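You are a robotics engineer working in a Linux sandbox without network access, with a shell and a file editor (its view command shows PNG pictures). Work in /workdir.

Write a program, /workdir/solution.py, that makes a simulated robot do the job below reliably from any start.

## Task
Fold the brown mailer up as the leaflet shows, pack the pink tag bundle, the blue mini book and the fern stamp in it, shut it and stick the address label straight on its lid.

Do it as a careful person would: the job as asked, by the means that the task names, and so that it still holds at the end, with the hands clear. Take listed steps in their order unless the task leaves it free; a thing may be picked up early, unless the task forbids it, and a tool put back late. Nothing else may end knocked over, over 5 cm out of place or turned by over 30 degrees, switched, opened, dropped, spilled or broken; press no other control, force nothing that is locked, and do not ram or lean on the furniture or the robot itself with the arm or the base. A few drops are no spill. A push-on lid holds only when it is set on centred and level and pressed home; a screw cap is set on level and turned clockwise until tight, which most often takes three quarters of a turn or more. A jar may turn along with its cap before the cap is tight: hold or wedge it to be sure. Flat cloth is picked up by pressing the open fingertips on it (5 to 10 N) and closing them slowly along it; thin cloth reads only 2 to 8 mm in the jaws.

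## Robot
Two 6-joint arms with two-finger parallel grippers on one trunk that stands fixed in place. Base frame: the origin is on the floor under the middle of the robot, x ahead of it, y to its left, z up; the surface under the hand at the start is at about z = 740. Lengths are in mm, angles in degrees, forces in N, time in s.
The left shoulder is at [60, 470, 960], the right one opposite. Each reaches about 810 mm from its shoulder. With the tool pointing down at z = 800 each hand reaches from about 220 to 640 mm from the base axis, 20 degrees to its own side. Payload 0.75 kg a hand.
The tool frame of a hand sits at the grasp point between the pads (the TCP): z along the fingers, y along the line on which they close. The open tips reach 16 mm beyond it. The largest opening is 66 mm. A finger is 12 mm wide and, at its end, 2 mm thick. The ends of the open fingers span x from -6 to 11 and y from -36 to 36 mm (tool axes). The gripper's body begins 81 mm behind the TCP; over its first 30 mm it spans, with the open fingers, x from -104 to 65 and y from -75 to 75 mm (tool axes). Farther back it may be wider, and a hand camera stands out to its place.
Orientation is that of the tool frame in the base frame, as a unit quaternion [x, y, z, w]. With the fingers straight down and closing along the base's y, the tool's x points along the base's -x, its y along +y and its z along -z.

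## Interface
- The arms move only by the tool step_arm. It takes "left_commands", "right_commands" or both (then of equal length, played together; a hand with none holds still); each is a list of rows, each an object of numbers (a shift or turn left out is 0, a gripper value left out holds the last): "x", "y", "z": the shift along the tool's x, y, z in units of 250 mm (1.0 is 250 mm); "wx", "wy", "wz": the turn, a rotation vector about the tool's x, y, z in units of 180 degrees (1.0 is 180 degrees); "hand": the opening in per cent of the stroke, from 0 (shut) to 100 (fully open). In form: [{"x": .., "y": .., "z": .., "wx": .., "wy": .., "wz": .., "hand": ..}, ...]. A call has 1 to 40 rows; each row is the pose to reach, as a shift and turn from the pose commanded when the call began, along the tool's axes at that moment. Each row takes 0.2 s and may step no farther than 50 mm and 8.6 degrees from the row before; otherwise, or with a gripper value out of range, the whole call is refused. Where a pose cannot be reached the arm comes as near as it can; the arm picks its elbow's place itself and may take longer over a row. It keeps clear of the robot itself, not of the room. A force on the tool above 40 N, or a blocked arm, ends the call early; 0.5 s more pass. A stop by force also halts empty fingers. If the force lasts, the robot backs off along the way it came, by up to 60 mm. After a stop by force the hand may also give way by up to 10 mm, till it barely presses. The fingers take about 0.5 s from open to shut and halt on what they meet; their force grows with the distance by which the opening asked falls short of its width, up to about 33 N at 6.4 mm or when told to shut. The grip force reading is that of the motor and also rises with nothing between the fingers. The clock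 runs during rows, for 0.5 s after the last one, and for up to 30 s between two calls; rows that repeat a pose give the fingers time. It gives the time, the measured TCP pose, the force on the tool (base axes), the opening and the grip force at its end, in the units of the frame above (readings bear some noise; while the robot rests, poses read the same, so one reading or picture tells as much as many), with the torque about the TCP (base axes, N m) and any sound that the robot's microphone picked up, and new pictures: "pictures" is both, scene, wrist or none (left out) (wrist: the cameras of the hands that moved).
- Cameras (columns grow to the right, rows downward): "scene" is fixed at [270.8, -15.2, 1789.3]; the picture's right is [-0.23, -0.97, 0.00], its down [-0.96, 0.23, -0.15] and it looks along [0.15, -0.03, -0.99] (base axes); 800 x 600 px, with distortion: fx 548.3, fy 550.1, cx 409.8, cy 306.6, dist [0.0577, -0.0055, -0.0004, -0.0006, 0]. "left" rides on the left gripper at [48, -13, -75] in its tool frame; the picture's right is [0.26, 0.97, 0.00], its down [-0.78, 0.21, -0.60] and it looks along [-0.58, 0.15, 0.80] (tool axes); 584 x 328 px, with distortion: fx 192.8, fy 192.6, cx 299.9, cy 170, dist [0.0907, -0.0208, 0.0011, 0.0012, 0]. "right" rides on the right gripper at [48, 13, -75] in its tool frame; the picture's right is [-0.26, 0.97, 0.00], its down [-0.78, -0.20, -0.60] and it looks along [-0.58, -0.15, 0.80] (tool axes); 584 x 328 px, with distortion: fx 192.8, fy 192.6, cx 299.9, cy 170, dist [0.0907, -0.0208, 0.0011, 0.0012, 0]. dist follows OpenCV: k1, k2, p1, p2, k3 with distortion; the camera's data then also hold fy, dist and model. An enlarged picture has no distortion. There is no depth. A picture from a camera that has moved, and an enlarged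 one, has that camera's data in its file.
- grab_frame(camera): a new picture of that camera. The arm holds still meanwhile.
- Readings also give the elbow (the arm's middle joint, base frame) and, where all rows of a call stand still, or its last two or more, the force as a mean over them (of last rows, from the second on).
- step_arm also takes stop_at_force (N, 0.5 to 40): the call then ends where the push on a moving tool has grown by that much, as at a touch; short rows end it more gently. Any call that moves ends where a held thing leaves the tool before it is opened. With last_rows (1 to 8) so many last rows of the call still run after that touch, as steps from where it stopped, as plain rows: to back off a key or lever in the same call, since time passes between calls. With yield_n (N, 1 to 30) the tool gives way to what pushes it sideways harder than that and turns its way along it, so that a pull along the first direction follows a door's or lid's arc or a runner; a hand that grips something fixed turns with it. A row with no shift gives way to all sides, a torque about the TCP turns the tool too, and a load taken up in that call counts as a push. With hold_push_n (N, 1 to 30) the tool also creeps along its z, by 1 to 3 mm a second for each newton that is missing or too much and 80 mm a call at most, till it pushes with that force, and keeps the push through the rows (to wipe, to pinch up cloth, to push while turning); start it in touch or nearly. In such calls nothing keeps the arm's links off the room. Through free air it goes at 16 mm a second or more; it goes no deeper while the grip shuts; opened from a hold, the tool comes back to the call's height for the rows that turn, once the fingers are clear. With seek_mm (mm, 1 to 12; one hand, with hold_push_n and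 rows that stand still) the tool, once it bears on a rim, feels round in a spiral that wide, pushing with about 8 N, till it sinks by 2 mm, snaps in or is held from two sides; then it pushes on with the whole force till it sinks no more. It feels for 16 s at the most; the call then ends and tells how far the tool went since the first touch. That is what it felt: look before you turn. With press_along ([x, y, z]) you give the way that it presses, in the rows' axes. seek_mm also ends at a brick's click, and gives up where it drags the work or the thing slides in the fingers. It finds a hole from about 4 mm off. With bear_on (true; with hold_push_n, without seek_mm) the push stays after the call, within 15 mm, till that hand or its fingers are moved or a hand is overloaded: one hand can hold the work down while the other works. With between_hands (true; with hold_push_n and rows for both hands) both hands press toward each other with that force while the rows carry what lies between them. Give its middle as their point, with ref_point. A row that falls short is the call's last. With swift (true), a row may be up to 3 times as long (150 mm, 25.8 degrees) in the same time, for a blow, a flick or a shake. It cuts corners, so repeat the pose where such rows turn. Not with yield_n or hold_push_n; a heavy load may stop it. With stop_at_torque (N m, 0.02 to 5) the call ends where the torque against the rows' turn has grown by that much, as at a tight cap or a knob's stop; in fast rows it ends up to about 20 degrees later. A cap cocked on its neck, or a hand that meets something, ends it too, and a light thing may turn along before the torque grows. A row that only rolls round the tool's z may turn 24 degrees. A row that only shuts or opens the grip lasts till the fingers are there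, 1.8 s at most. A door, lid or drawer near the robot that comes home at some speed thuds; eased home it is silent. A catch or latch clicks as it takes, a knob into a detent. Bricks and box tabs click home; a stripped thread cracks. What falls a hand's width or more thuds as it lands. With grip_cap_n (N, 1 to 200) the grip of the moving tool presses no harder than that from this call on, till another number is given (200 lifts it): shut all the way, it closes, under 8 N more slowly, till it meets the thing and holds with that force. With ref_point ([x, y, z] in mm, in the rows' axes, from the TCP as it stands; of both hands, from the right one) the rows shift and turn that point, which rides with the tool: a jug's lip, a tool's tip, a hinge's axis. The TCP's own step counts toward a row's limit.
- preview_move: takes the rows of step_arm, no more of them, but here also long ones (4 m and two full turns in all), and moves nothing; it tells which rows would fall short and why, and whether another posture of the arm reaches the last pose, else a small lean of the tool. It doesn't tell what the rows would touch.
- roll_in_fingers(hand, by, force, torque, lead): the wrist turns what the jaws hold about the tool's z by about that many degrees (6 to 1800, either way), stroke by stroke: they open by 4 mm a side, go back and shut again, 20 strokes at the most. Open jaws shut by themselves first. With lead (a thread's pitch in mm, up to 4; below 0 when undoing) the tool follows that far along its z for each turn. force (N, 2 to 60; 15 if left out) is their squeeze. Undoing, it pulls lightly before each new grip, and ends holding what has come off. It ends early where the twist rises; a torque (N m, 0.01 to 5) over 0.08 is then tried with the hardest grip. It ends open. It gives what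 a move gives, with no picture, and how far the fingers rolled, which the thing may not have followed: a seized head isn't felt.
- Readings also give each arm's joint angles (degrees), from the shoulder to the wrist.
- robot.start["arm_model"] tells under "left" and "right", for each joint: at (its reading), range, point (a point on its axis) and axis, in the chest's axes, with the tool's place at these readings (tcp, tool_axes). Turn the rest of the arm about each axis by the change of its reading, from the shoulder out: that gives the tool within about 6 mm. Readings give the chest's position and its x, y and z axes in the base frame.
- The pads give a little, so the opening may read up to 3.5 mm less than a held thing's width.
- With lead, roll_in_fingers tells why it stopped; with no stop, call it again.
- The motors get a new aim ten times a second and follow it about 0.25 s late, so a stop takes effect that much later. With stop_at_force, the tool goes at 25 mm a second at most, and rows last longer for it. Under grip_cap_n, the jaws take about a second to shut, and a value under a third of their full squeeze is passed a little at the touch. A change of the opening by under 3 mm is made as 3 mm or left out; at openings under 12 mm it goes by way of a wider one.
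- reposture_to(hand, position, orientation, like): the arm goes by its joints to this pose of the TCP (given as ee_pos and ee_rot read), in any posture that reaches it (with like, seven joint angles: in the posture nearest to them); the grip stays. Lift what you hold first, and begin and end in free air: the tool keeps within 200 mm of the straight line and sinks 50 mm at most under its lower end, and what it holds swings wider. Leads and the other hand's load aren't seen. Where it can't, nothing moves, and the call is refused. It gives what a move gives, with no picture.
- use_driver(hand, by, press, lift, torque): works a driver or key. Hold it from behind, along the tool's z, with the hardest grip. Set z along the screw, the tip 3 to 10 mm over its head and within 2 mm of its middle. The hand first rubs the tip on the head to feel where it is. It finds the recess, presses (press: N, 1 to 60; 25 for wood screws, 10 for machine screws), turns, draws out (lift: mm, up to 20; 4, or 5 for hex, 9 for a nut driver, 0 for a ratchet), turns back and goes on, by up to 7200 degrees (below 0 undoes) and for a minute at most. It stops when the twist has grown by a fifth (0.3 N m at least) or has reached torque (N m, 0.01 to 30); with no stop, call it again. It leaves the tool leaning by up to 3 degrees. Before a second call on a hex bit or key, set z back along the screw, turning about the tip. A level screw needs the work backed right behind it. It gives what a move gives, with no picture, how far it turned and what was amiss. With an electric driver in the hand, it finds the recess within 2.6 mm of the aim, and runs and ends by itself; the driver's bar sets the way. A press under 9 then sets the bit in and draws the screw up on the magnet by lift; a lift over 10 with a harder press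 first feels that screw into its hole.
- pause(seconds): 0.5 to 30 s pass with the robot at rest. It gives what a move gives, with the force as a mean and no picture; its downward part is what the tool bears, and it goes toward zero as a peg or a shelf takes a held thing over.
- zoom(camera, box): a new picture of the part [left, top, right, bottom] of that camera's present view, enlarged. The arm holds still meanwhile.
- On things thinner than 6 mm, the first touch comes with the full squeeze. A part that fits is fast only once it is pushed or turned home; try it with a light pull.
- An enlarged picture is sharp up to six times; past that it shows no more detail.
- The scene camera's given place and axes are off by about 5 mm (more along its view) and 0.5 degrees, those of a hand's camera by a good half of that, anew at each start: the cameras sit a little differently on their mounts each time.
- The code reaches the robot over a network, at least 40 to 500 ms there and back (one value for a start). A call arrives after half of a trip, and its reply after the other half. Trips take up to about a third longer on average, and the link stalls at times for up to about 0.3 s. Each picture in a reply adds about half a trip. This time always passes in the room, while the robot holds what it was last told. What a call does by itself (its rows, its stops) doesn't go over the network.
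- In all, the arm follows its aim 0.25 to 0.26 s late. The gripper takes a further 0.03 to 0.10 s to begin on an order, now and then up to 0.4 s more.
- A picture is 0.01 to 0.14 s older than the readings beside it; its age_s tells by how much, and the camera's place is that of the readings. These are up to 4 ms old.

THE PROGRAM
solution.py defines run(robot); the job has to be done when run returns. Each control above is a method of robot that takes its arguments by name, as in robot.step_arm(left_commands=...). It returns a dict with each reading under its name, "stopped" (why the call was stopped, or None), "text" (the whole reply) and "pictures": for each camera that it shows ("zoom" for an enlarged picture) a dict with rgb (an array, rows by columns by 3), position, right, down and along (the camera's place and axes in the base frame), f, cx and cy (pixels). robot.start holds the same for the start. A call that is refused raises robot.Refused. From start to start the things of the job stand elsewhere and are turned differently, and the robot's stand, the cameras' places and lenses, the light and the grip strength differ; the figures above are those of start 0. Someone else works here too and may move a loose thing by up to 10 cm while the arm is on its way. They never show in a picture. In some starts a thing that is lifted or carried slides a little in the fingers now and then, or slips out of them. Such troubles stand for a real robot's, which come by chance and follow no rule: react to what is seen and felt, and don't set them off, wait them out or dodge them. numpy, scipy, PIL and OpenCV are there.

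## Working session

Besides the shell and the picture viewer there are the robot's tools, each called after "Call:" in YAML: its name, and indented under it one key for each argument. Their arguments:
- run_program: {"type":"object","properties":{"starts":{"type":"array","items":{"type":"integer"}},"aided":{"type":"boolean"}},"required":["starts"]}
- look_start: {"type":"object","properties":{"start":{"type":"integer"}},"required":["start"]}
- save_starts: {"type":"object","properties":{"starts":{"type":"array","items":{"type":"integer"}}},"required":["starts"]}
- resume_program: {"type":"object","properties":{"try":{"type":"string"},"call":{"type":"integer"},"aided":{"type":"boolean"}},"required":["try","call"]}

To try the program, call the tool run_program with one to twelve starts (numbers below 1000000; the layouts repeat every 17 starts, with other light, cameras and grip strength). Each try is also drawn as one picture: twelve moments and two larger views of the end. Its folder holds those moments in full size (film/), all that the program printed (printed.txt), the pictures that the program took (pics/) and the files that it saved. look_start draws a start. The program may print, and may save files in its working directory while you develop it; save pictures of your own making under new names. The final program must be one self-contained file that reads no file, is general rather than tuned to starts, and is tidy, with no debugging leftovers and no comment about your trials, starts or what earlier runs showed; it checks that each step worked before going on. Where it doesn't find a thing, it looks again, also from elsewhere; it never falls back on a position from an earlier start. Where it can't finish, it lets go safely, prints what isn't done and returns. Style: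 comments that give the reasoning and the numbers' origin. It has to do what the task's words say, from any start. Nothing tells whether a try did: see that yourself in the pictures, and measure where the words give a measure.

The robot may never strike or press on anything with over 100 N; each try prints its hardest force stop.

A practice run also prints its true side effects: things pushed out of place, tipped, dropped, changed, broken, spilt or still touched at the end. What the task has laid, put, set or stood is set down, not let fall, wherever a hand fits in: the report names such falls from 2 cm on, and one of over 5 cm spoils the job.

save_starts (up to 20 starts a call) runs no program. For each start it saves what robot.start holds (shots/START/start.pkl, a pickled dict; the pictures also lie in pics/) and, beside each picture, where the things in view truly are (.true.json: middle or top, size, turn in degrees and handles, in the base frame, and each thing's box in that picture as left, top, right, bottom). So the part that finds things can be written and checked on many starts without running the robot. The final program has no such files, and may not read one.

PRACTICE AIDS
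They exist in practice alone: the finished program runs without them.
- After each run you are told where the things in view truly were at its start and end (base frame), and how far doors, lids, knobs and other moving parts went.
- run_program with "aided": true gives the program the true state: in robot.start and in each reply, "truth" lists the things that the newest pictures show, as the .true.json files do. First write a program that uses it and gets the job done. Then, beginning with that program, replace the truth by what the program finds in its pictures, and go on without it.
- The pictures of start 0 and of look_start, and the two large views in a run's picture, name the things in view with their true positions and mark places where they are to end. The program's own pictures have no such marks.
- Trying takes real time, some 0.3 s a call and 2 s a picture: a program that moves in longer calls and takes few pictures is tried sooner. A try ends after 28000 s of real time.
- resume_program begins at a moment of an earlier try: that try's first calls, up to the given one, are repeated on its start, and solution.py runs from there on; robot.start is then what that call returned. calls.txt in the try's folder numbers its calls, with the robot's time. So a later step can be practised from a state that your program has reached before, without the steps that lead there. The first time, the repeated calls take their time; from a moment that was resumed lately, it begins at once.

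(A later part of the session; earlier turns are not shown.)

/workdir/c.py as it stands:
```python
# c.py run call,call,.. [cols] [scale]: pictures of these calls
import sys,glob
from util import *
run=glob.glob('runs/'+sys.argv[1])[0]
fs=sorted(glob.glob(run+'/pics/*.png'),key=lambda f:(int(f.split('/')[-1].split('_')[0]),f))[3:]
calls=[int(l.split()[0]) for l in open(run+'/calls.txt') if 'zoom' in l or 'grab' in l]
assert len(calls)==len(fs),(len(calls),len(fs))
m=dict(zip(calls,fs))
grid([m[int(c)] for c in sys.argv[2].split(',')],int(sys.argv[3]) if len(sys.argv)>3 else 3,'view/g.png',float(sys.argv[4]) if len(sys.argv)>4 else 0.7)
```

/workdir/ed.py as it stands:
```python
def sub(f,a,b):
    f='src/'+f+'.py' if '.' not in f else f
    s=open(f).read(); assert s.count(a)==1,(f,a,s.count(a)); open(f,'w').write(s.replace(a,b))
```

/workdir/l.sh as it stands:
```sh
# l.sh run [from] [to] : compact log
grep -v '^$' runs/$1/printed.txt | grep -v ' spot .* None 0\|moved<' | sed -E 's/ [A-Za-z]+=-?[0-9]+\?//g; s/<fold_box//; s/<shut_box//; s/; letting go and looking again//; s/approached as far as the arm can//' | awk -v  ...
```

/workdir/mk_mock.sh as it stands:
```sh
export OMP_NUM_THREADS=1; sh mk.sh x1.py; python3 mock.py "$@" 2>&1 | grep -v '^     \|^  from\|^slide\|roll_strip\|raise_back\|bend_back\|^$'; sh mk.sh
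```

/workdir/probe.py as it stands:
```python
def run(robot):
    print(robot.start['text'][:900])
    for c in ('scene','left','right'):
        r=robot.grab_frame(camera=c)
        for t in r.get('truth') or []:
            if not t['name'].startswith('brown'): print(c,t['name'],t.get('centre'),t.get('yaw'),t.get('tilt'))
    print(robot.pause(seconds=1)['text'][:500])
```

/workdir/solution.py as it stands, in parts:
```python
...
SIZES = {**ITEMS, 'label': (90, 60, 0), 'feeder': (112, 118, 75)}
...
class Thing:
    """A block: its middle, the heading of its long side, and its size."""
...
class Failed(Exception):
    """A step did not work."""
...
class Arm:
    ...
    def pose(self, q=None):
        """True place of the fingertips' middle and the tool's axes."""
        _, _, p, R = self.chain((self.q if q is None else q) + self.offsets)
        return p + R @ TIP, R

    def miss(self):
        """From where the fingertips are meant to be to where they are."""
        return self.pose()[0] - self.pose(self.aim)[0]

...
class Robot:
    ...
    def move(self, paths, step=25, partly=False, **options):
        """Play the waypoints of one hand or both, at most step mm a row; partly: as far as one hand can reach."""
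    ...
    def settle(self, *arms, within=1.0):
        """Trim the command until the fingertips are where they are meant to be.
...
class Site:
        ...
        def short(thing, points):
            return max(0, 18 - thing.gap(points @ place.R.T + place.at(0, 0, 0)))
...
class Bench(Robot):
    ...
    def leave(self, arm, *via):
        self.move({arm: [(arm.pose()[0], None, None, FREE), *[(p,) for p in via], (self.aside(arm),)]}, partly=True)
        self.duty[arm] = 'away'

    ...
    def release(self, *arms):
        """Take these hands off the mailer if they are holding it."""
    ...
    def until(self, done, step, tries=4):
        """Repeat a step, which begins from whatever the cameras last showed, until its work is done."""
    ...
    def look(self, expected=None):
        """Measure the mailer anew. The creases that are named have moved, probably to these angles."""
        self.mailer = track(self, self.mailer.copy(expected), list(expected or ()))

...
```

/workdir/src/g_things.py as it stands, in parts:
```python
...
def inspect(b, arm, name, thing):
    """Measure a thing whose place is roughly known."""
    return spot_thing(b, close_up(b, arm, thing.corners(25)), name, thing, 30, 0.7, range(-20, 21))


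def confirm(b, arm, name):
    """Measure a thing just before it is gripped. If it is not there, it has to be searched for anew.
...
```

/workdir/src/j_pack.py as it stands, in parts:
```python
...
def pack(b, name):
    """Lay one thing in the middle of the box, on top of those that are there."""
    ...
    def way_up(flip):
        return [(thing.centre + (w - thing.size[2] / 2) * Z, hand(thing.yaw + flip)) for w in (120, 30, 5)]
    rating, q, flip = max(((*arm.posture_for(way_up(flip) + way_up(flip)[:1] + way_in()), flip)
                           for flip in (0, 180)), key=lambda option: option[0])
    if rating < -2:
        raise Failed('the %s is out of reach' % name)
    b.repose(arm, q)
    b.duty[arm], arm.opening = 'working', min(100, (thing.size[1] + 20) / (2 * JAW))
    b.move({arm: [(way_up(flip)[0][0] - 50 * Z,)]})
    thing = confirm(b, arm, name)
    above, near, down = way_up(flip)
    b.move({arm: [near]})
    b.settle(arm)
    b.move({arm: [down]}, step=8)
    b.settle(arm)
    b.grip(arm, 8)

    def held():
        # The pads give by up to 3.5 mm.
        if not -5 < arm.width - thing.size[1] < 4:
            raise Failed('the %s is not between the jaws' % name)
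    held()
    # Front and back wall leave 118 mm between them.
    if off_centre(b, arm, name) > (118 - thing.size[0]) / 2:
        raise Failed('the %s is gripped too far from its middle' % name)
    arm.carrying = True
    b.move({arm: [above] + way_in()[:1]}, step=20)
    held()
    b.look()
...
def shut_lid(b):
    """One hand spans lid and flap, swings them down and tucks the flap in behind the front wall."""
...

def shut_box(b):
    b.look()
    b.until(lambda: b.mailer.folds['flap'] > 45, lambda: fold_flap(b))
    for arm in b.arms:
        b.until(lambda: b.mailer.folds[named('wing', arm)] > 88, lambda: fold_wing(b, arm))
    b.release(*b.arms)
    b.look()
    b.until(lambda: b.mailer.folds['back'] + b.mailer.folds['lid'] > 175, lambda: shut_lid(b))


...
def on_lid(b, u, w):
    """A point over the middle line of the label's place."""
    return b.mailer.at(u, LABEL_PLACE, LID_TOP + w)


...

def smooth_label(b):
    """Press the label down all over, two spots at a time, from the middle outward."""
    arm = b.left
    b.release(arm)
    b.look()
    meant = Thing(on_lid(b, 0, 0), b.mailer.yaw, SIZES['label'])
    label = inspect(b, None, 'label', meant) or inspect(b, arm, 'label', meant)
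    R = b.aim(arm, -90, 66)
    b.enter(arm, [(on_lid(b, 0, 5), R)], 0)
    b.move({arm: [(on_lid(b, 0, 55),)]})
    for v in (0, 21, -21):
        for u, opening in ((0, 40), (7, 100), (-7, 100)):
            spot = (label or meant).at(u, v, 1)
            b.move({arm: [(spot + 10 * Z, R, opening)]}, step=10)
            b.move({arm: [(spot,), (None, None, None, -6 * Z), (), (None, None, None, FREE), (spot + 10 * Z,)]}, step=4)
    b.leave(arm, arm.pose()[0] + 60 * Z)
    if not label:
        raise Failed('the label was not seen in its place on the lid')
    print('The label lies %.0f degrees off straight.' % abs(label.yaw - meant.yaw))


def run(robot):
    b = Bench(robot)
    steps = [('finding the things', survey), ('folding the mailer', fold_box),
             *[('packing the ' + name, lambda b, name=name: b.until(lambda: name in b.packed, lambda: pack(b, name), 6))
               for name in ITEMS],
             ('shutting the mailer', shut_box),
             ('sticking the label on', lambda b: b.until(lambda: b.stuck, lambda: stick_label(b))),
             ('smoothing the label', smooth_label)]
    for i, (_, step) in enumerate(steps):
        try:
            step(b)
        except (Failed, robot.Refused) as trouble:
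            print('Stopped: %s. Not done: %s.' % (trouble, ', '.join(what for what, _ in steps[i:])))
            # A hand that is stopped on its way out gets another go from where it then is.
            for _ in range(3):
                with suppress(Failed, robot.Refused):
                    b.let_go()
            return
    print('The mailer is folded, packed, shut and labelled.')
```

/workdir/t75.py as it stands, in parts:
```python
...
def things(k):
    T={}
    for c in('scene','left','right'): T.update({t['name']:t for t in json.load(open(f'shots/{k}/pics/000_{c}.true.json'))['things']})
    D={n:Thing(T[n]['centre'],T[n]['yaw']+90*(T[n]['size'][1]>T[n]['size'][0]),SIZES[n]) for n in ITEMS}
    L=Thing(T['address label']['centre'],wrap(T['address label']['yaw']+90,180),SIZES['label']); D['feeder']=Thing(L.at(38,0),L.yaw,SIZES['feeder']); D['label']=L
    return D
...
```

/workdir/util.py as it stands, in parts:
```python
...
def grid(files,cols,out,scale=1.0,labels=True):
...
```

Call:
resume_program:
  try: "080_start203"
  call: 656
  aided: true

```text
start 203: the program ran to its end; ended at 1195 s after 4 calls; force stops 0; side effects: parcel tags is still touched; picture: runs/081_start203/film.png
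truly, at the start (base frame, mm): brown mailer middle [332.0, -29.0, 741.0], turned -87.0 degrees; pink tag bundle middle [447.0, 400.0, 748.0], turned -108.0 degrees; brown mailer inside top [336.0, -29.0, 743.0], turned -87.0 degrees; blue mini book middle [540.0, 340.0, 748.0], turned 75.0 degrees; fern stamp middle [297.0, 290.0, 748.0], turned -36.0 degrees; address label middle [380.0, -379.0, 815.0], turned -65.0 degrees; brown mailer left inner wall middle [319.0, 180.0, 741.0], turned to 0.0 degrees (shut 90.0, open 0.0); brown mailer left wall top middle [322.0, 141.0, 741.0], turned to 0.0 degrees (shut 90.0, open 0.0); brown mailer left outer wall middle [324.0, 101.0, 741.0], turned to 0.0 degrees (shut 90.0, open 0.0); brown mailer left back ear middle [421.0, 94.0, 741.0], turned to 0.0 degrees (shut 90.0, open 0.0); brown mailer right outer wall middle [339.0, -159.0, 741.0], turned to 0.0 degrees (shut 90.0, open 0.0); brown mailer right wall top middle [342.0, -199.0, 741.0], turned to 0.0 degrees (shut 90.0, open 0.0); brown mailer right back ear middle [435.0, -141.0, 741.0], turned to 0.0 degrees (shut 90.0, open 0.0); brown mailer back wall middle [430.0, -23.0, 741.0], turned to -0.0 degrees (shut 90.0, open 0.0); brown mailer right front ear middle [242.0, -152.0, 741.0], turned to -0.0 degrees (shut 90.0, open 0.0); brown mailer front wall middle [234.0, -35.0, 741.0], turned to 0.0 degrees (shut 90.0, open 0.0)
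truly, at the end (base frame, mm): brown mailer middle [371.0, -24.0, 741.0], turned -92.0 degrees; pink tag bundle middle [400.0, 432.0, 748.0], turned -109.0 degrees; brown mailer inside top [375.0, -24.0, 743.0], turned -92.0 degrees; blue mini book middle [540.0, 340.0, 748.0], turned 75.0 degrees; fern stamp middle [297.0, 290.0, 748.0], turned -36.0 degrees; address label middle [380.0, -379.0, 815.0], turned -65.0 degrees; label feeder middle [414.0, -363.0, 777.0], turned -65.0 degrees; brown mailer right lid wing middle [432.0, -135.0, 875.0], turned to -0.1 degrees (shut 90.0, open 0.0); brown mailer right wall top middle [368.0, -114.0, 815.0], turned to 82.4 degrees (shut 90.0, open 0.0); brown mailer right outer wall middle [368.0, -117.0, 778.0], turned to 89.7 degrees (shut 90.0, open 0.0); brown mailer right inner wall middle [369.0, -110.0, 779.0], turned to 96.9 degrees (shut 90.0, open 0.0); brown mailer tuck flap middle [437.0, -26.0, 967.0], turned to 0.0 degrees (shut 90.0, open 0.0); brown mailer left lid wing middle [439.0, 84.0, 875.0], turned to -1.5 degrees (shut 90.0, open 0.0); brown mailer left back ear middle [408.0, 65.0, 777.0], turned to 89.6 degrees (shut 90.0, open 0.0); brown mailer left outer wall middle [374.0, 69.0, 778.0], turned to 89.7 degrees (shut 90.0, open 0.0); brown mailer left wall top middle [373.0, 66.0, 815.0], turned to 81.2 degrees (shut 90.0, open 0.0)
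truly, parts that move: brown mailer left inner wall turns from 90 (shut) to 0 (open) degrees: 0 at the start, -0.1 to 110.1 on the way, 98.2 at the end; brown mailer left wall top turns from 90 (shut) to 0 (open) degrees: 0 at the start, -1.2 to 97.8 on the way, 81.2 at the end; brown mailer left outer wall turns from 90 (shut) to 0 (open) degrees: 0 at the start, 0 to 91.1 on the way, 89.7 at the end; brown mailer left back ear turns from 90 (shut) to 0 (open) degrees: 0 at the start, -29.1 to 150.6 on the way, 89.6 at the end; brown mailer right outer wall turns from 90 (shut) to 0 (open) degrees: 0 at the start, -1.4 to 90.8 on the way, 89.7 at the end; brown mailer right wall top turns from 90 (shut) to 0 (open) degrees: 0 at the start, -0.9 to 98.3 on the way, 82.4 at the end; brown mailer right back ear turns from 90 (shut) to 0 (open) degrees: 0 at the start, -50.5 to 150.8 on the way, 89.6 at the end; brown mailer back wall turns from 90 (shut) to 0 (open) degrees: -0 at the start, -0 to 154.7 on the way, 89 at the end
t: 1192.2
left_ee_pos: [443.3, 396.6, 770.5]
left_ee_rot: [0.788, 0.613, 0.056, -0.027]
left_contact_force: [-12.1, 0.1, 37.1]
left_wrist_torque: [0.55, 1.75, 0.12]
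left_gripper_width: 66.0
left_grasp_force: 0.1
left_joint angles: [14.4, 27.5, 0.0, 112.5, -11.1, 39.0, -81.4]
left_elbow: [245.0, 422.1, 1199.1]
right_ee_pos: [312.2, -326.3, 977.0]
right_ee_rot: [0.636, 0.481, 0.449, -0.403]
right_contact_force: [1.3, 0.9, -1.1]
right_wrist_torque: [-0.01, -0.02, 0.08]
right_gripper_width: 66.0
right_grasp_force: 0.0
right_joint angles: [-11.8, -5.4, 0.0, 146.3, 79.3, 78.3, 44.9]
right_elbow: [89.9, -475.9, 1264.1]
left joints allow a turn about the tool's z of: [90.0, -250.0]
chest position: [-0.6, -0.3, 960.1]
chest axes: [[1.0, 0.0, 0.0008], [0.0, 1.0, 0.0005], [-0.0008, -0.0005, 1.0]]
scene pink tag bundle [400.0, 432.0, 748.0] -109.0 0
scene blue mini book [540.0, 340.0, 748.0] 75.0 0
scene fern stamp [297.0, 290.0, 748.0] -36.0 0
scene address label [380.0, -379.0, 815.0] -65.0 0
scene label feeder [414.0, -363.0, 777.0] -65.0 0
left pink tag bundle [400.0, 432.0, 748.0] -109.0 0
left blue mini book [540.0, 340.0, 748.0] 75.0 0
left fern stamp [297.0, 290.0, 748.0] -36.0 0
left address label [380.0, -379.0, 815.0] -65.0 0
left label feeder [414.0, -363.0, 777.0] -65.0 0
right pink tag bundle [400.0, 432.0, 748.0] -109.0 0
right blue mini book [540.0, 340.0, 748.0] 75.0 0
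right fern stamp [297.0, 290.0, 748.0] -36.0 0
right address label [380.0, -379.0, 815.0] -65.0 0
right label feeder [414.0, -363.0, 777.0] -65.0 0
t: 1194.7
left_ee_pos: [443.5, 396.4, 771.2]
left_ee_rot: [0.788, 0.613, 0.055, -0.026]
left_contact_force: [0.7, 0.3, 3.0]
left_mean force: [0.54, -0.46, 3.69]
left_wrist_torque: [0.07, 0.16, 0.01]
left_gripper_width: 66.0
left_grasp_force: 0.1
left_joint angles: [14.4, 27.4, 0.0, 112.5, -11.0, 39.1, -81.5]
left_elbow: [245.1, 422.8, 1199.0]
right_ee_pos: [311.7, -326.4, 976.6]
right_ee_rot: [0.636, 0.482, 0.448, -0.403]
right_contact_force: [1.0, -1.5, -2.0]
right_mean force: [0.82, -0.51, -2.
```

```bash
cd /workdir && cp solution.py probe.py && cp old/final_080.py solution.py
```

```text
(no output)
```

```bash
cd /workdir && python3 c.py 080_start203 647,650,667 3 0.7; ls runs/081_start203/pics; cat src/g_things.py
```

```text
717_scene.json
717_scene.png
718_left.json
718_left.png
719_right.json
719_right.png


# ---------------------------------------------------------------- finding the other things
CONVINCING = 0.28       # a thing in plain view scores 0.4 to 0.75, a look-alike up to 0.2


def marking(tint, name, cell):
    """What sets a thing off, as a value for each cell; the size of that mark; and what has to lie round it."""
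    light, red, green = np.moveaxis(tint, -1, 0)
    if name == 'fern stamp':
        # Its wood is like the table's. The black fern lies within 44 by 20 mm, with bare wood all round.
        bare = light > cv2.dilate(light, np.ones((int(10 / cell) | 1,) * 2)) - 0.4
        return -3 * light, (44, 20), bare & is_card(tint)
    value = {'pink tag bundle': np.clip((red - green - 0.2) / 0.15, 0, 1),
             'blue mini book': np.clip((-red / 2 - green - 0.15) / 0.15, 0, 1),
             'label': light - red - 1.3 * green}[name]
    return value, SIZES[name][:2], np.ones_like(light)


def four_sides(ends, flanks, length, width):
    """For a rectangle about each cell, the values at the middles of its two ends and its two flanks."""
    return np.array([np.roll(layer, way * round(size / 2), axis)
                     for axis, (layer, size) in enumerate(((ends, length), (flanks, width))) for way in (1, -1)])


def recognise(shot, view, name, origin, R, reach, cell, yaws):
    """Search a plane, given by a point and its axes, for a thing's mark within its outline.

    Gives the best score, from 0 to 1, the place in the plane and the turn.
    """
    count = int((reach + 65) / cell)
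    span = cell * np.arange(-count, count + 1)
    grid = origin + span[:, None, None] * R[:, 0] + span[:, None] * R[:, 1]
    tint = view.sample(view.pixel(grid), balanced(shot.tint))
    value, mark, ground = marking(tint, name, cell)
    plan = np.dstack([value, ground, tint[..., 0], tint[..., 2]])
    length, width, rim, long, wide = (int(x / cell) | 1 for x in (*mark, 6, *SIZES[name][:2]))
    near = np.hypot(span[:, None], span) < reach
    best = (-np.inf,)
    for yaw in yaws:
        turned = cv2.warpAffine(plan, cv2.getRotationMatrix2D((count, count), -float(yaw), 1), plan.shape[:2])
        around = four_sides(cv2.blur(turned[..., :2], (width, rim)), cv2.blur(turned[..., :2], (rim, length)),
                            length + rim, width + rim)
        contrast = np.maximum(0, cv2.blur(turned[..., 0], (width, length)) - around[..., 0].max(0))
        steps = four_sides(*[np.abs(cv2.blur(np.gradient(turned[..., 2:], axis=axis), size)).sum(-1)
                             for axis, size in enumerate(((wide, 1), (1, long)))], *np.divide(SIZES[name][:2], cell))
        outline = (steps / (steps + 0.03 * cell)).mean(0)
        score = contrast / (contrast + 0.2) * outline * around[..., 1].prod(0) ** 2 * near
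        row, col = np.unravel_index(score.argmax(), score.shape)
        if score[row, col] > best[0]:
            best = score[row, col], turn(Z * yaw) @ vec(span[row], span[col], 0), yaw
    return best


def spot_thing(b, shot, name, guess, reach, cell, yaws):
    """The thing within reach of a guess at its place, with its top at the same height; None if it is not there."""
    score, shift, yaw = recognise(shot, shot.view(b.scene_error), name, guess.at(0, 0, guess.size[2] / 2),
                                  turn(Z * guess.yaw), reach, cell, yaws)
    return Thing(guess.at(*shift), guess.yaw + yaw, guess.size) if score > CONVINCING else None


def inspect(b, arm, name, thing):
    """Measure a thing whose place is roughly known."""
    return spot_thing(b, close_up(b, arm, thing.corners(25)), name, thing, 30, 0.7, range(-20, 21))


def confirm(b, arm, name):
    """Measure a thing just before it is gripped. If it is not there, it has to be searched for anew.

    Where that search finds it in the same place again, it was only the hand's shadow that hid it.
    """
    thing = b.things[name]
    seen = inspect(b, arm, name, thing)
    if not seen and not any(np.linalg.norm(thing.centre - place) < 8 for place in b.doubted):
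        b.doubted.append(thing.centre)
        raise Failed('the %s has moved' % name)
    return seen or thing


def find(b, name):
    """Search the side of the table where a thing belongs: with the scene camera, then with the hand's from above."""
    arm, height = (b.left, SIZES[name][2] / 2) if name in ITEMS else (b.right, SIZES['feeder'][2])
    area = Thing((430, arm.sign * 270, TABLE + height), 0, SIZES[name])

    def search(shot):
        return spot_thing(b, shot, name, area, 340, 1.5, range(-90, 90, 3))
    park(b, arm)
    thing = search(close_up(b, None, area.centre + 300 * np.array([X, Y, -X, -Y])))
    for x, y in ((330, 340), (460, 340), (330, 120)):
        if not thing:
            b.swing(arm, vec(x, arm.sign * y, TABLE + 300), pointing(0, 80, 180))
            thing = search(shoot(b, arm))
    if not thing:
        raise Failed('the %s is not in sight' % name)
    b.things[name] = thing
    if name == 'label':
        b.things['feeder'] = Thing(thing.at(38, 0, -height / 2), thing.yaw, SIZES['feeder'])
    return thing
```

View /workdir/view/g.png

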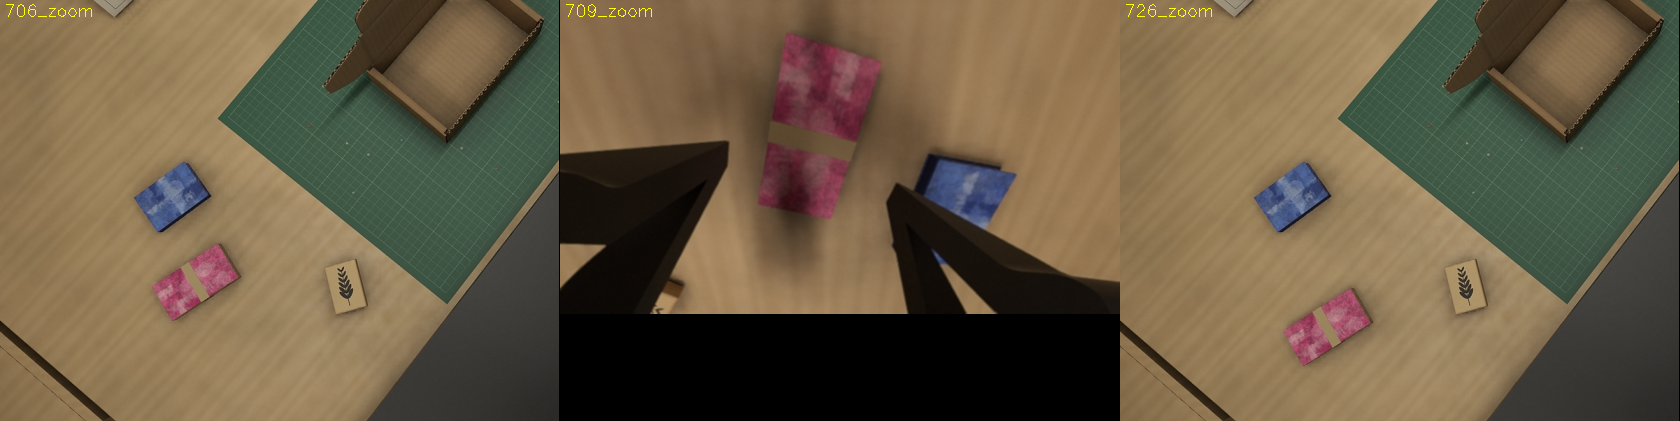

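```bash
cd /workdir && cp probe.py solution.py; grep -h " pack:" runs/079_start*/trace.txt | awk '{print $2}' | sort | uniq -c; grep -n "b.move({arm: \[down\]}, step=8)" runs/079_start121/solution.py
```

```text
     39 pack:1854
     39 pack:1857
     39 pack:1859
     36 pack:1872
     36 pack:1876
     36 pack:1879
     36 pack:1881
1859:    b.move({arm: [down]}, step=8)
```

Call:
resume_program:
  try: "079_start121"
  call: 714
  aided: true

```text
start 121: the program ran to its end; ended at 1282 s after 4 calls; force stops 0; side effects: parcel is still touched; picture: runs/082_start121/film.png
truly, at the start (base frame, mm): brown mailer middle [288.0, 17.0, 741.0], turned -87.0 degrees; pink tag bundle middle [434.0, 333.0, 748.0], turned -90.0 degrees; brown mailer inside top [292.0, 17.0, 743.0], turned -87.0 degrees; blue mini book middle [545.0, 329.0, 748.0], turned 68.0 degrees; fern stamp middle [336.0, 392.0, 748.0], turned -90.0 degrees; address label middle [378.0, -333.0, 815.0], turned -109.0 degrees; brown mailer left inner wall middle [277.0, 225.0, 741.0], turned to 0.0 degrees (shut 90.0, open 0.0); brown mailer front wall middle [191.0, 11.0, 741.0], turned to 0.0 degrees (shut 90.0, open 0.0); brown mailer left wall top middle [279.0, 186.0, 741.0], turned to 0.0 degrees (shut 90.0, open 0.0); brown mailer right outer wall middle [295.0, -113.0, 741.0], turned to 0.0 degrees (shut 90.0, open 0.0); brown mailer back wall middle [386.0, 22.0, 741.0], turned to -0.0 degrees (shut 90.0, open 0.0); brown mailer right front ear middle [198.0, -106.0, 741.0], turned to -0.0 degrees (shut 90.0, open 0.0); brown mailer left outer wall middle [281.0, 146.0, 741.0], turned to 0.0 degrees (shut 90.0, open 0.0); brown mailer right back ear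 middle [391.0, -96.0, 741.0], turned to 0.0 degrees (shut 90.0, open 0.0); brown mailer left back ear middle [379.0, 139.0, 741.0], turned to 0.0 degrees (shut 90.0, open 0.0); brown mailer right wall top middle [297.0, -153.0, 741.0], turned to 0.0 degrees (shut 90.0, open 0.0)
truly, at the end (base frame, mm): brown mailer middle [342.0, 86.0, 741.0], turned -91.0 degrees; pink tag bundle middle [434.0, 333.0, 748.0], turned -90.0 degrees; brown mailer inside top [346.0, 86.0, 743.0], turned -91.0 degrees; blue mini book middle [545.0, 329.0, 748.0], turned 68.0 degrees; fern stamp middle [336.0, 392.0, 748.0], turned -90.0 degrees; address label middle [378.0, -333.0, 815.0], turned -109.0 degrees; brown mailer left inner wall middle [343.0, 172.0, 780.0], turned to 99.0 degrees (shut 90.0, open 0.0); brown mailer front wall middle [280.0, 87.0, 778.0], turned to 89.1 degrees (shut 90.0, open 0.0); brown mailer left back ear middle [378.0, 175.0, 778.0], turned to 89.5 degrees (shut 90.0, open 0.0); brown mailer back wall middle [405.0, 85.0, 778.0], turned to 88.1 degrees (shut 90.0, open 0.0); brown mailer right front ear middle [306.0, -5.0, 777.0], turned to 85.9 degrees (shut 90.0, open 0.0); brown mailer right lid wing middle [407.0, -24.0, 874.0], turned to -0.1 degrees (shut 90.0, open 0.0); brown mailer right wall top middle [339.0, -84.0, 742.0], turned to -0.2 degrees (shut 90.0, open 0.0); brown mailer right back ear middle [376.0, -5.0, 778.0], turned to 88.3 degrees (shut 90.0, open 0.0); brown mailer right outer wall middle [340.0, -44.0, 742.0], turned to 0.1 degrees (shut 90.0, open 0.0); brown mailer right inner wall middle [339.0, -123.0, 742.0], turned to -0.0 degrees (shut 90.0, open 0.0)
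truly, parts that move: brown mailer left inner wall turns from 90 (shut) to 0 (open) degrees: 0 at the start, -0.1 to 106.9 on the way, 99 at the end; brown mailer front wall turns from 90 (shut) to 0 (open) degrees: 0 at the start, 0 to 154.7 on the way, 89.1 at the end; brown mailer left wall top turns from 90 (shut) to 0 (open) degrees: 0 at the start, -1.3 to 94.1 on the way, 80.4 at the end; brown mailer right outer wall turns from 90 (shut) to 0 (open) degrees: 0 at the start, -0.5 to 1.7 on the way, 0.1 at the end; brown mailer back wall turns from 90 (shut) to 0 (open) degrees: -0 at the start, -0 to 149.5 on the way, 88.1 at the end; brown mailer right front ear turns from 90 (shut) to 0 (open) degrees: -0 at the start, -57.1 to 145 on the way, 85.9 at the end; brown mailer left outer wall turns from 90 (shut) to 0 (open) degrees: 0 at the start, 0 to 91.7 on the way, 89.7 at the end; brown mailer right back ear turns from 90 (shut) to 0 (open) degrees: 0 at the start, -16.3 to 151 on the way, 88.3 at the end
t: 1280.1
left_ee_pos: [311.3, 123.4, 757.0]
left_ee_rot: [-0.666, 0.736, -0.098, -0.077]
left_contact_force: [-1.9, 4.3, 18.5]
left_wrist_torque: [-0.02, 0.04, -0.02]
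left_gripper_width: 0.0
left_grasp_force: 16.5
left_joint angles: [50.2, 30.5, 0.0, 111.8, 18.6, 27.0, 118.6]
left_elbow: [190.0, 312.9, 1187.9]
right_ee_pos: [304.8, -66.5, 860.8]
right_ee_rot: [0.024, 0.99, 0.101, 0.098]
right_contact_force: [2.3, 7.1, -1.3]
right_wrist_torque: [-0.02, 0.03, -0.08]
right_gripper_width: 0.0
right_grasp_force: 15.7
right_joint angles: [60.6, 21.9, 0.0, 101.2, -6.7, 41.7, 67.8]
right_elbow: [142.2, -324.0, 1216.0]
right joints allow a turn about the tool's z of: [100.0, -240.0]
chest position: [-0.3, 0.0, 960.0]
chest axes: [[1.0, 0.0, 0.0002], [0.0, 1.0, 0.0], [-0.0002, 0.0, 1.0]]
scene pink tag bundle [434.0, 333.0, 748.0] -90.0 0
scene blue mini book [545.0, 329.0, 748.0] 68.0 0
scene fern stamp [336.0, 392.0, 748.0] -90.0 0
scene address label [378.0, -333.0, 815.0] -109.0 0
left pink tag bundle [434.0, 333.0, 748.0] -90.0 0
left blue mini book [545.0, 329.0, 748.0] 68.0 0
left fern stamp [336.0, 392.0, 748.0] -90.0 0
left address label [378.0, -333.0, 815.0] -109.0 0
right pink tag bundle [434.0, 333.0, 748.0] -90.0 0
right blue mini book [545.0, 329.0, 748.0] 68.0 0
right fern stamp [336.0, 392.0, 748.0] -90.0 0
right address label [378.0, -333.0, 815.0] -109.0 0
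t: 1282.3
left_ee_pos: [311.3, 123.4, 757.0]
left_ee_rot: [-0.666, 0.736, -0.098, -0.077]
left_contact_force: [-2.7, 3.0, 18.7]
left_mean force: [-2.54, 3.66, 19.07]
left_wrist_torque: [0.03, 0.08, -0.06]
left_gripper_width: 0.0
left_grasp_force: 16.7
left_joint angles: [50.2, 30.5, 0.0, 111.8, 18.6, 27.0, 118.6]
left_elbow: [190.0, 312.9, 1187.9]
right_ee_pos: [304.5, -66.8, 860.9]
right_ee_rot: [0.024, 0.99, 0.101, 0.098]
right_contact_force: [2.4, 6.4, -1.6]
right_mean force: [3.39, 6.33, -2.
```

```bash
cd /workdir && cp old/final_080.py solution.py
```

```text
(no output)
```

```bash
cd /workdir && python3 - <<'E'
from util import *
import glob
grid(sorted(glob.glob('runs/082_start121/pics/*.png')),3,'view/g.png',0.9)
E
grep -h " pack:1859" runs/079_start*/trace.txt | sed 's/.*miss//' | tr -d '[]' | awk '{printf "%s/%s ", $3,$7}'
```

```text
-1.2/3. -4.3/2. -0.8/2. -0.3/3. -0.6/2. -1.4/2. -1.6/3. -0.2/3. -2.1/2. 0.4/2. -0.7/2. -1.5/2. -1.9/2. -2.7/3. 8.9/23. 4.4/10. 0.9/3. 0./3. -1.7/2. 1./3. -0./3. -1./2. -1.1/2. -0.9/2. -0.2/2. -1.3/2. -0.8/2. -0.9/2. -2.2/3. 1.1/2. 1.2/4. -3.3/2. 0.2/2. -0./3. 0.3/2. -0.6/3. -0.6/2. -1.6/2. -1.2/2. 
```

View /workdir/view/g.png

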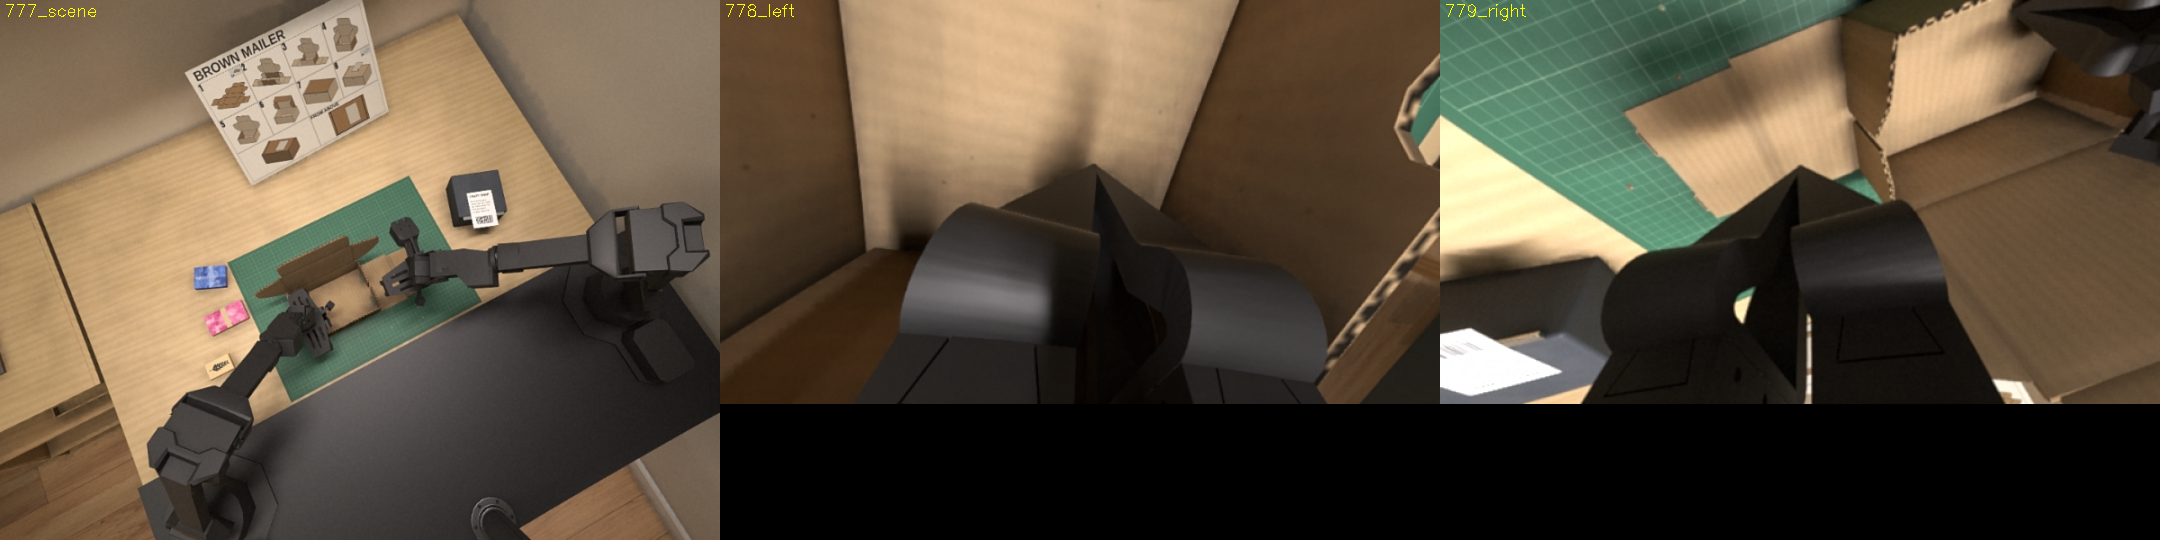

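```bash
cd /workdir && grep " pack:1859" runs/079_start*/trace.txt | cut -c1-140 | sed -n 12,20p; for s in 112 115 116; do sh l.sh 079_start$s | grep -E "spot (pink|blue|fern)|grip [3-9][0-9]|FAILED|not between|left the tool" | cut -c1-170; echo; done
```

```text
runs/079_start115/trace.txt:783 pack:1859 l tip [180. 373.   4.] miss [-1.4  0.7 -1.5] F [-1.  1.  2.] w 65.5
runs/079_start115/trace.txt:816 pack:1859 l tip [ 11. 303.   3.] miss [-0.9 -0.5 -1.9] F [ 0. -0.  2.] w 59.5
runs/079_start115/trace.txt:836 pack:1859 l tip [ 43. 376.   2.] miss [-1.3  0.8 -2.7] F [-0.  1.  3.] w 59.8
runs/079_start116/trace.txt:658 pack:1859 l tip [ 83. 404.  14.] miss [3.4 0.7 8.9] F [-8.  1. 23.] w 64.2
runs/079_start116/trace.txt:676 pack:1859 l tip [117. 429.   9.] miss [ 1.  -0.   4.4] F [-4.  1. 10.] w 65.1
runs/079_start116/trace.txt:707 pack:1859 l tip [175. 396.   6.] miss [-0.6  1.7  0.9] F [2. 0. 3.] w 65.4
runs/079_start116/trace.txt:738 pack:1859 l tip [-51. 410.   5.] miss [0.4 0.4 0. ] F [ 2. -0.  3.] w 59.7
runs/079_start117/trace.txt:693 pack:1859 l tip [116. 368.   3.] miss [-2.1  0.6 -1.7] F [-2.  1.  2.] w 65.8
runs/079_start117/trace.txt:723 pack:1859 l tip [218. 396.   6.] miss [ 0.2 -1.4  1. ] F [2. 0. 3.] w 65.5
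672 spot pink tag bundle l 0.67 (array([479., 358., 748.]), -87) ('err', array([1., 0., 0.]), 0)
  678 grip 49.5 miss [ 0.9 -1.6  1. ]
679 spot pink tag bundle l 0.64 (array([478., 361., 749.]), 93) ('err', array([-0.,  3.,  1.]), 0)
702 spot blue mini book l 0.72 (array([577., 380., 748.]), 53) ('err', array([1., 0., 0.]), -1)
  FAILED at 710 pack:1867>held:1866
the blue mini book is not between the jaws
723 spot blue mini book l 0.73 (array([485., 341., 748.]), 54) ('err', array([1., 0., 0.]), 0)
  732 grip 53.6 miss [-2.8 -0.7  0.2]
733 spot blue mini book l 0.70 (array([484., 342., 748.]), 58) ('err', array([1., 1., 0.]), 4)
755 spot fern stamp l 0.58 (array([375., 339., 748.]), -22) ('err', array([-1., -1.,  0.]), -2)
  759 grip 39.4 miss [-0.   0.3  0.1]
760 spot fern stamp l 0.11 None None

748 spot pink tag bundle l 0.64 (array([476., 328., 748.]), -91) ('err', array([ 1., -2.,  0.]), 0)
  755 grip 49.7 miss [ 1.   1.3 -0.4]
756 spot pink tag bundle l 0.67 (array([477., 331., 748.]), 89) ('err', array([ 1.,  1., -0.]), 0)
779 spot blue mini book l 0.71 (array([547., 353., 748.]), -85) ('err', array([ 2., -2.,  0.]), 1)
  787 grip 53.5 miss [-1.5  2.7  0.9]
788 spot blue mini book l 0.68 (array([544., 354., 749.]), 91) ('err', array([ 0., -1.,  1.]), -4)
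811 spot fern stamp l 0.48 (array([378., 283., 748.]), -12) ('err', array([ 8., -3.,  0.]), 1)
  FAILED at 818 pack:1867>held:1866
the fern stamp is not between the jaws
831 spot fern stamp l 0.45 (array([409., 355., 748.]), -14) ('err', array([ 8., -4.,  0.]), -2)
  840 grip 39.5 miss [-0.2 -0.1 -1.2]
841 spot fern stamp l 0.30 (array([402., 355., 747.]), 166) ('err', array([-0., -2., -2.]), -1)

653 spot pink tag bundle l 0.71 (array([437., 387., 748.]), 78) ('err', array([-5., -4.,  0.]), 0)
  661 grip 34.5 miss [13.7 -2.   8.7]
  FAILED at 661 pack:1867>held:1866
the pink tag bundle is not between the jaws
674 spot pink tag bundle l 0.68 (array([474., 413., 748.]), 82) ('err', array([-1., -1.,  0.]), 0)
  680 grip 49.5 miss [ 1.4 -0.  -3.3]
681 spot pink tag bundle l 0.69 (array([476., 413., 745.]), 82) ('err', array([-1., -1., -3.]), 0)
703 spot blue mini book l 0.72 (array([534., 380., 748.]), 74) ('err', array([-1.,  0.,  0.]), 0)
  711 grip 53.7 miss [ 0.2 -1.3 -0.1]
712 spot blue mini book l 0.72 (array([534., 380., 748.]), 74) ('err', array([-1.,  0., -0.]), 1)
736 spot fern stamp l 0.57 (array([307., 392., 748.]), -33) ('err', array([-2., -1.,  0.]), 0)
  739 grip 39.6 miss [-0.5  1.4 -1.3]
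740 spot fern stamp l 0.63 (array([307., 392., 747.]), 147) ('err', array([-3., -1., -2.]), 1)
```

```bash
cd /workdir
cat > e.py <<'E'
from ed import sub
sub('src/j_pack.py','''    b.move({arm: [(way_up(flip)[0][0] - 50 * Z,)]})
    thing = confirm(b, arm, name)
    above, near, down = way_up(flip)
    b.move({arm: [near]})
    b.settle(arm)
    b.move({arm: [down]}, step=8)
    b.settle(arm)
''','''    b.move({arm: [(way_up(flip)[0][0] - 50 * Z,)]})
    # One look aims the hand; a second, from just above the thing, tells that it still lies there.
    for _ in range(2):
        thing = confirm(b, arm, name)
        above, near, down = way_up(flip)
        b.move({arm: [near]})
        b.settle(arm)
    b.move({arm: [down]}, step=8)
    # A finger that comes down on top of the thing stops about 9 mm short.
    if arm.miss()[2] > 6:
        raise Failed('a finger has landed on the %s' % name)
    b.settle(arm)
''')
sub('src/g_things.py','''        raise Failed('the %s has moved' % name)
    return seen or thing
''','''        raise Failed('the %s has moved' % name)
    b.things[name] = seen or thing
    return b.things[name]
''')
sub('src/j_pack.py','''def shut_box(b):
    b.look()
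''','''def is_shut(b):
    return b.mailer.folds['back'] + b.mailer.folds['lid'] > 175


def shut_box(b):
    b.look()
''')
sub('src/j_pack.py','''    b.until(lambda: b.mailer.folds['back'] + b.mailer.folds['lid'] > 175, lambda: shut_lid(b))
''','''    b.until(lambda: is_shut(b), lambda: shut_lid(b))
''')
sub('src/j_pack.py','''def smooth_label(b):
    """Press the label down all over, two spots at a time, from the middle outward."""
    arm = b.left
    b.release(arm)
    b.look()
    meant = Thing(on_lid(b, 0, 0), b.mailer.yaw, SIZES['label'])
    label = inspect(b, None, 'label', meant) or inspect(b, arm, 'label', meant)
''','''def label_on_lid(b):
    """The label as it is meant to lie, and as it is seen; None if it is not seen there."""
    b.look()
    meant = Thing(on_lid(b, 0, 0), b.mailer.yaw, SIZES['label'])
    return meant, inspect(b, None, 'label', meant) or inspect(b, b.left, 'label', meant)


def smooth_label(b):
    """Press the label down all over, two spots at a time, from the middle outward."""
    arm = b.left
    b.release(arm)
    meant, label = label_on_lid(b)
''')
sub('src/j_pack.py','''    b.leave(arm, arm.pose()[0] + 60 * Z)
    if not label:
        raise Failed('the label was not seen in its place on the lid')
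''','''    b.leave(arm, arm.pose()[0] + 60 * Z)
    meant, label = label_on_lid(b)
    if not label or not is_shut(b):
        raise Failed('the label is not seen in its place on a shut lid')
''')
sub('src/j_pack.py','lambda: pack(b, name), 6))','lambda: pack(b, name), 7))')
E
PYTHONPATH=. python3 e.py; sh mk_mock.sh 0 5 11 | tail -20; grep -n "def park" -A14 src/*.py; cat mk.sh; tail -3 solution.py
```

```text
MOCK call 230 move<move<fold_front_ear right limit [  62.   27.  104.   -5.   39. -172.]
MOCK call 630 move<move<peel_label right feeder 3
label style 14 tilt 46
641 label in hand (1, array([0., 0., 0.]), 0) (array([0., 0., 0.]), np.float64(14.0)) width 2.2
The label lies 0 degrees off straight.
The mailer is folded, packed, shut and labelled.
start 0 t 1262 calls 693
MOCK call 216 move<move<fold_front_ear left limit [  62.   33.   93.   -4.   44. -172.]
MOCK call 243 move<move<fold_front_ear right limit [  62.   31.   96.   -4.   43. -172.]
MOCK call 643 move<move<peel_label right feeder 4
label style 0 tilt 46
654 label in hand (1, array([0., 0., 0.]), 0) (array([0., 0., 0.]), np.float64(0.0)) width 2.2
The label lies 0 degrees off straight.
The mailer is folded, packed, shut and labelled.
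start 5 t 1287 calls 706
label style 0 tilt 46
654 label in hand (1, array([0., 0., 0.]), 0) (array([0., 0., 0.]), np.float64(0.0)) width 2.2
The label lies 0 degrees off straight.
The mailer is folded, packed, shut and labelled.
start 11 t 1288 calls 706
src/f_survey.py:4:def park(b, *arms):
src/f_survey.py-5-    """Hands out to the sides, clear of the table and of the scene camera's view."""
src/f_survey.py-6-    for arm in arms:
src/f_survey.py-7-        b.swing(arm, vec(250, arm.sign * 520, 1080), pointing(0, 90))
src/f_survey.py-8-        b.duty[arm] = 'away'
src/f_survey.py-9-
src/f_survey.py-10-
src/f_survey.py-11-def shoot(b, arm=None):
src/f_survey.py-12-    camera = arm.side if arm else 'scene'
src/f_survey.py-13-    return Shot(b.link.grab_frame(camera=camera)['pictures'][camera], arm)
src/f_survey.py-14-
src/f_survey.py-15-
src/f_survey.py-16-def close_up(b, arm, points):
src/f_survey.py-17-    """An enlarged picture of these points; the robot widens the frame to the picture's shape."""
src/f_survey.py-18-    view = b.cameras[arm].view(b.scene_error, arm and arm.q)
# sh mk.sh [extra.py|-] [run call]
cat src/*.py dev.py > solution.py
if [ -n "$1" ] && [ "$1" != - ]; then cat $1 >> solution.py; fi
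if [ -n "$2" ]; then f=$(ls runs/$2*/ck_$(printf %04d $3).pkl | tail -1); echo "STATE='$(base64 -w0 $f)'" >> solution.py; echo $f; fi
python3 -m py_compile solution.py
    for arm in b.arms: arm.force=vec(*reply[arm.side+'_contact_force'])
    return real_note(b,reply)
Robot.note=note
```

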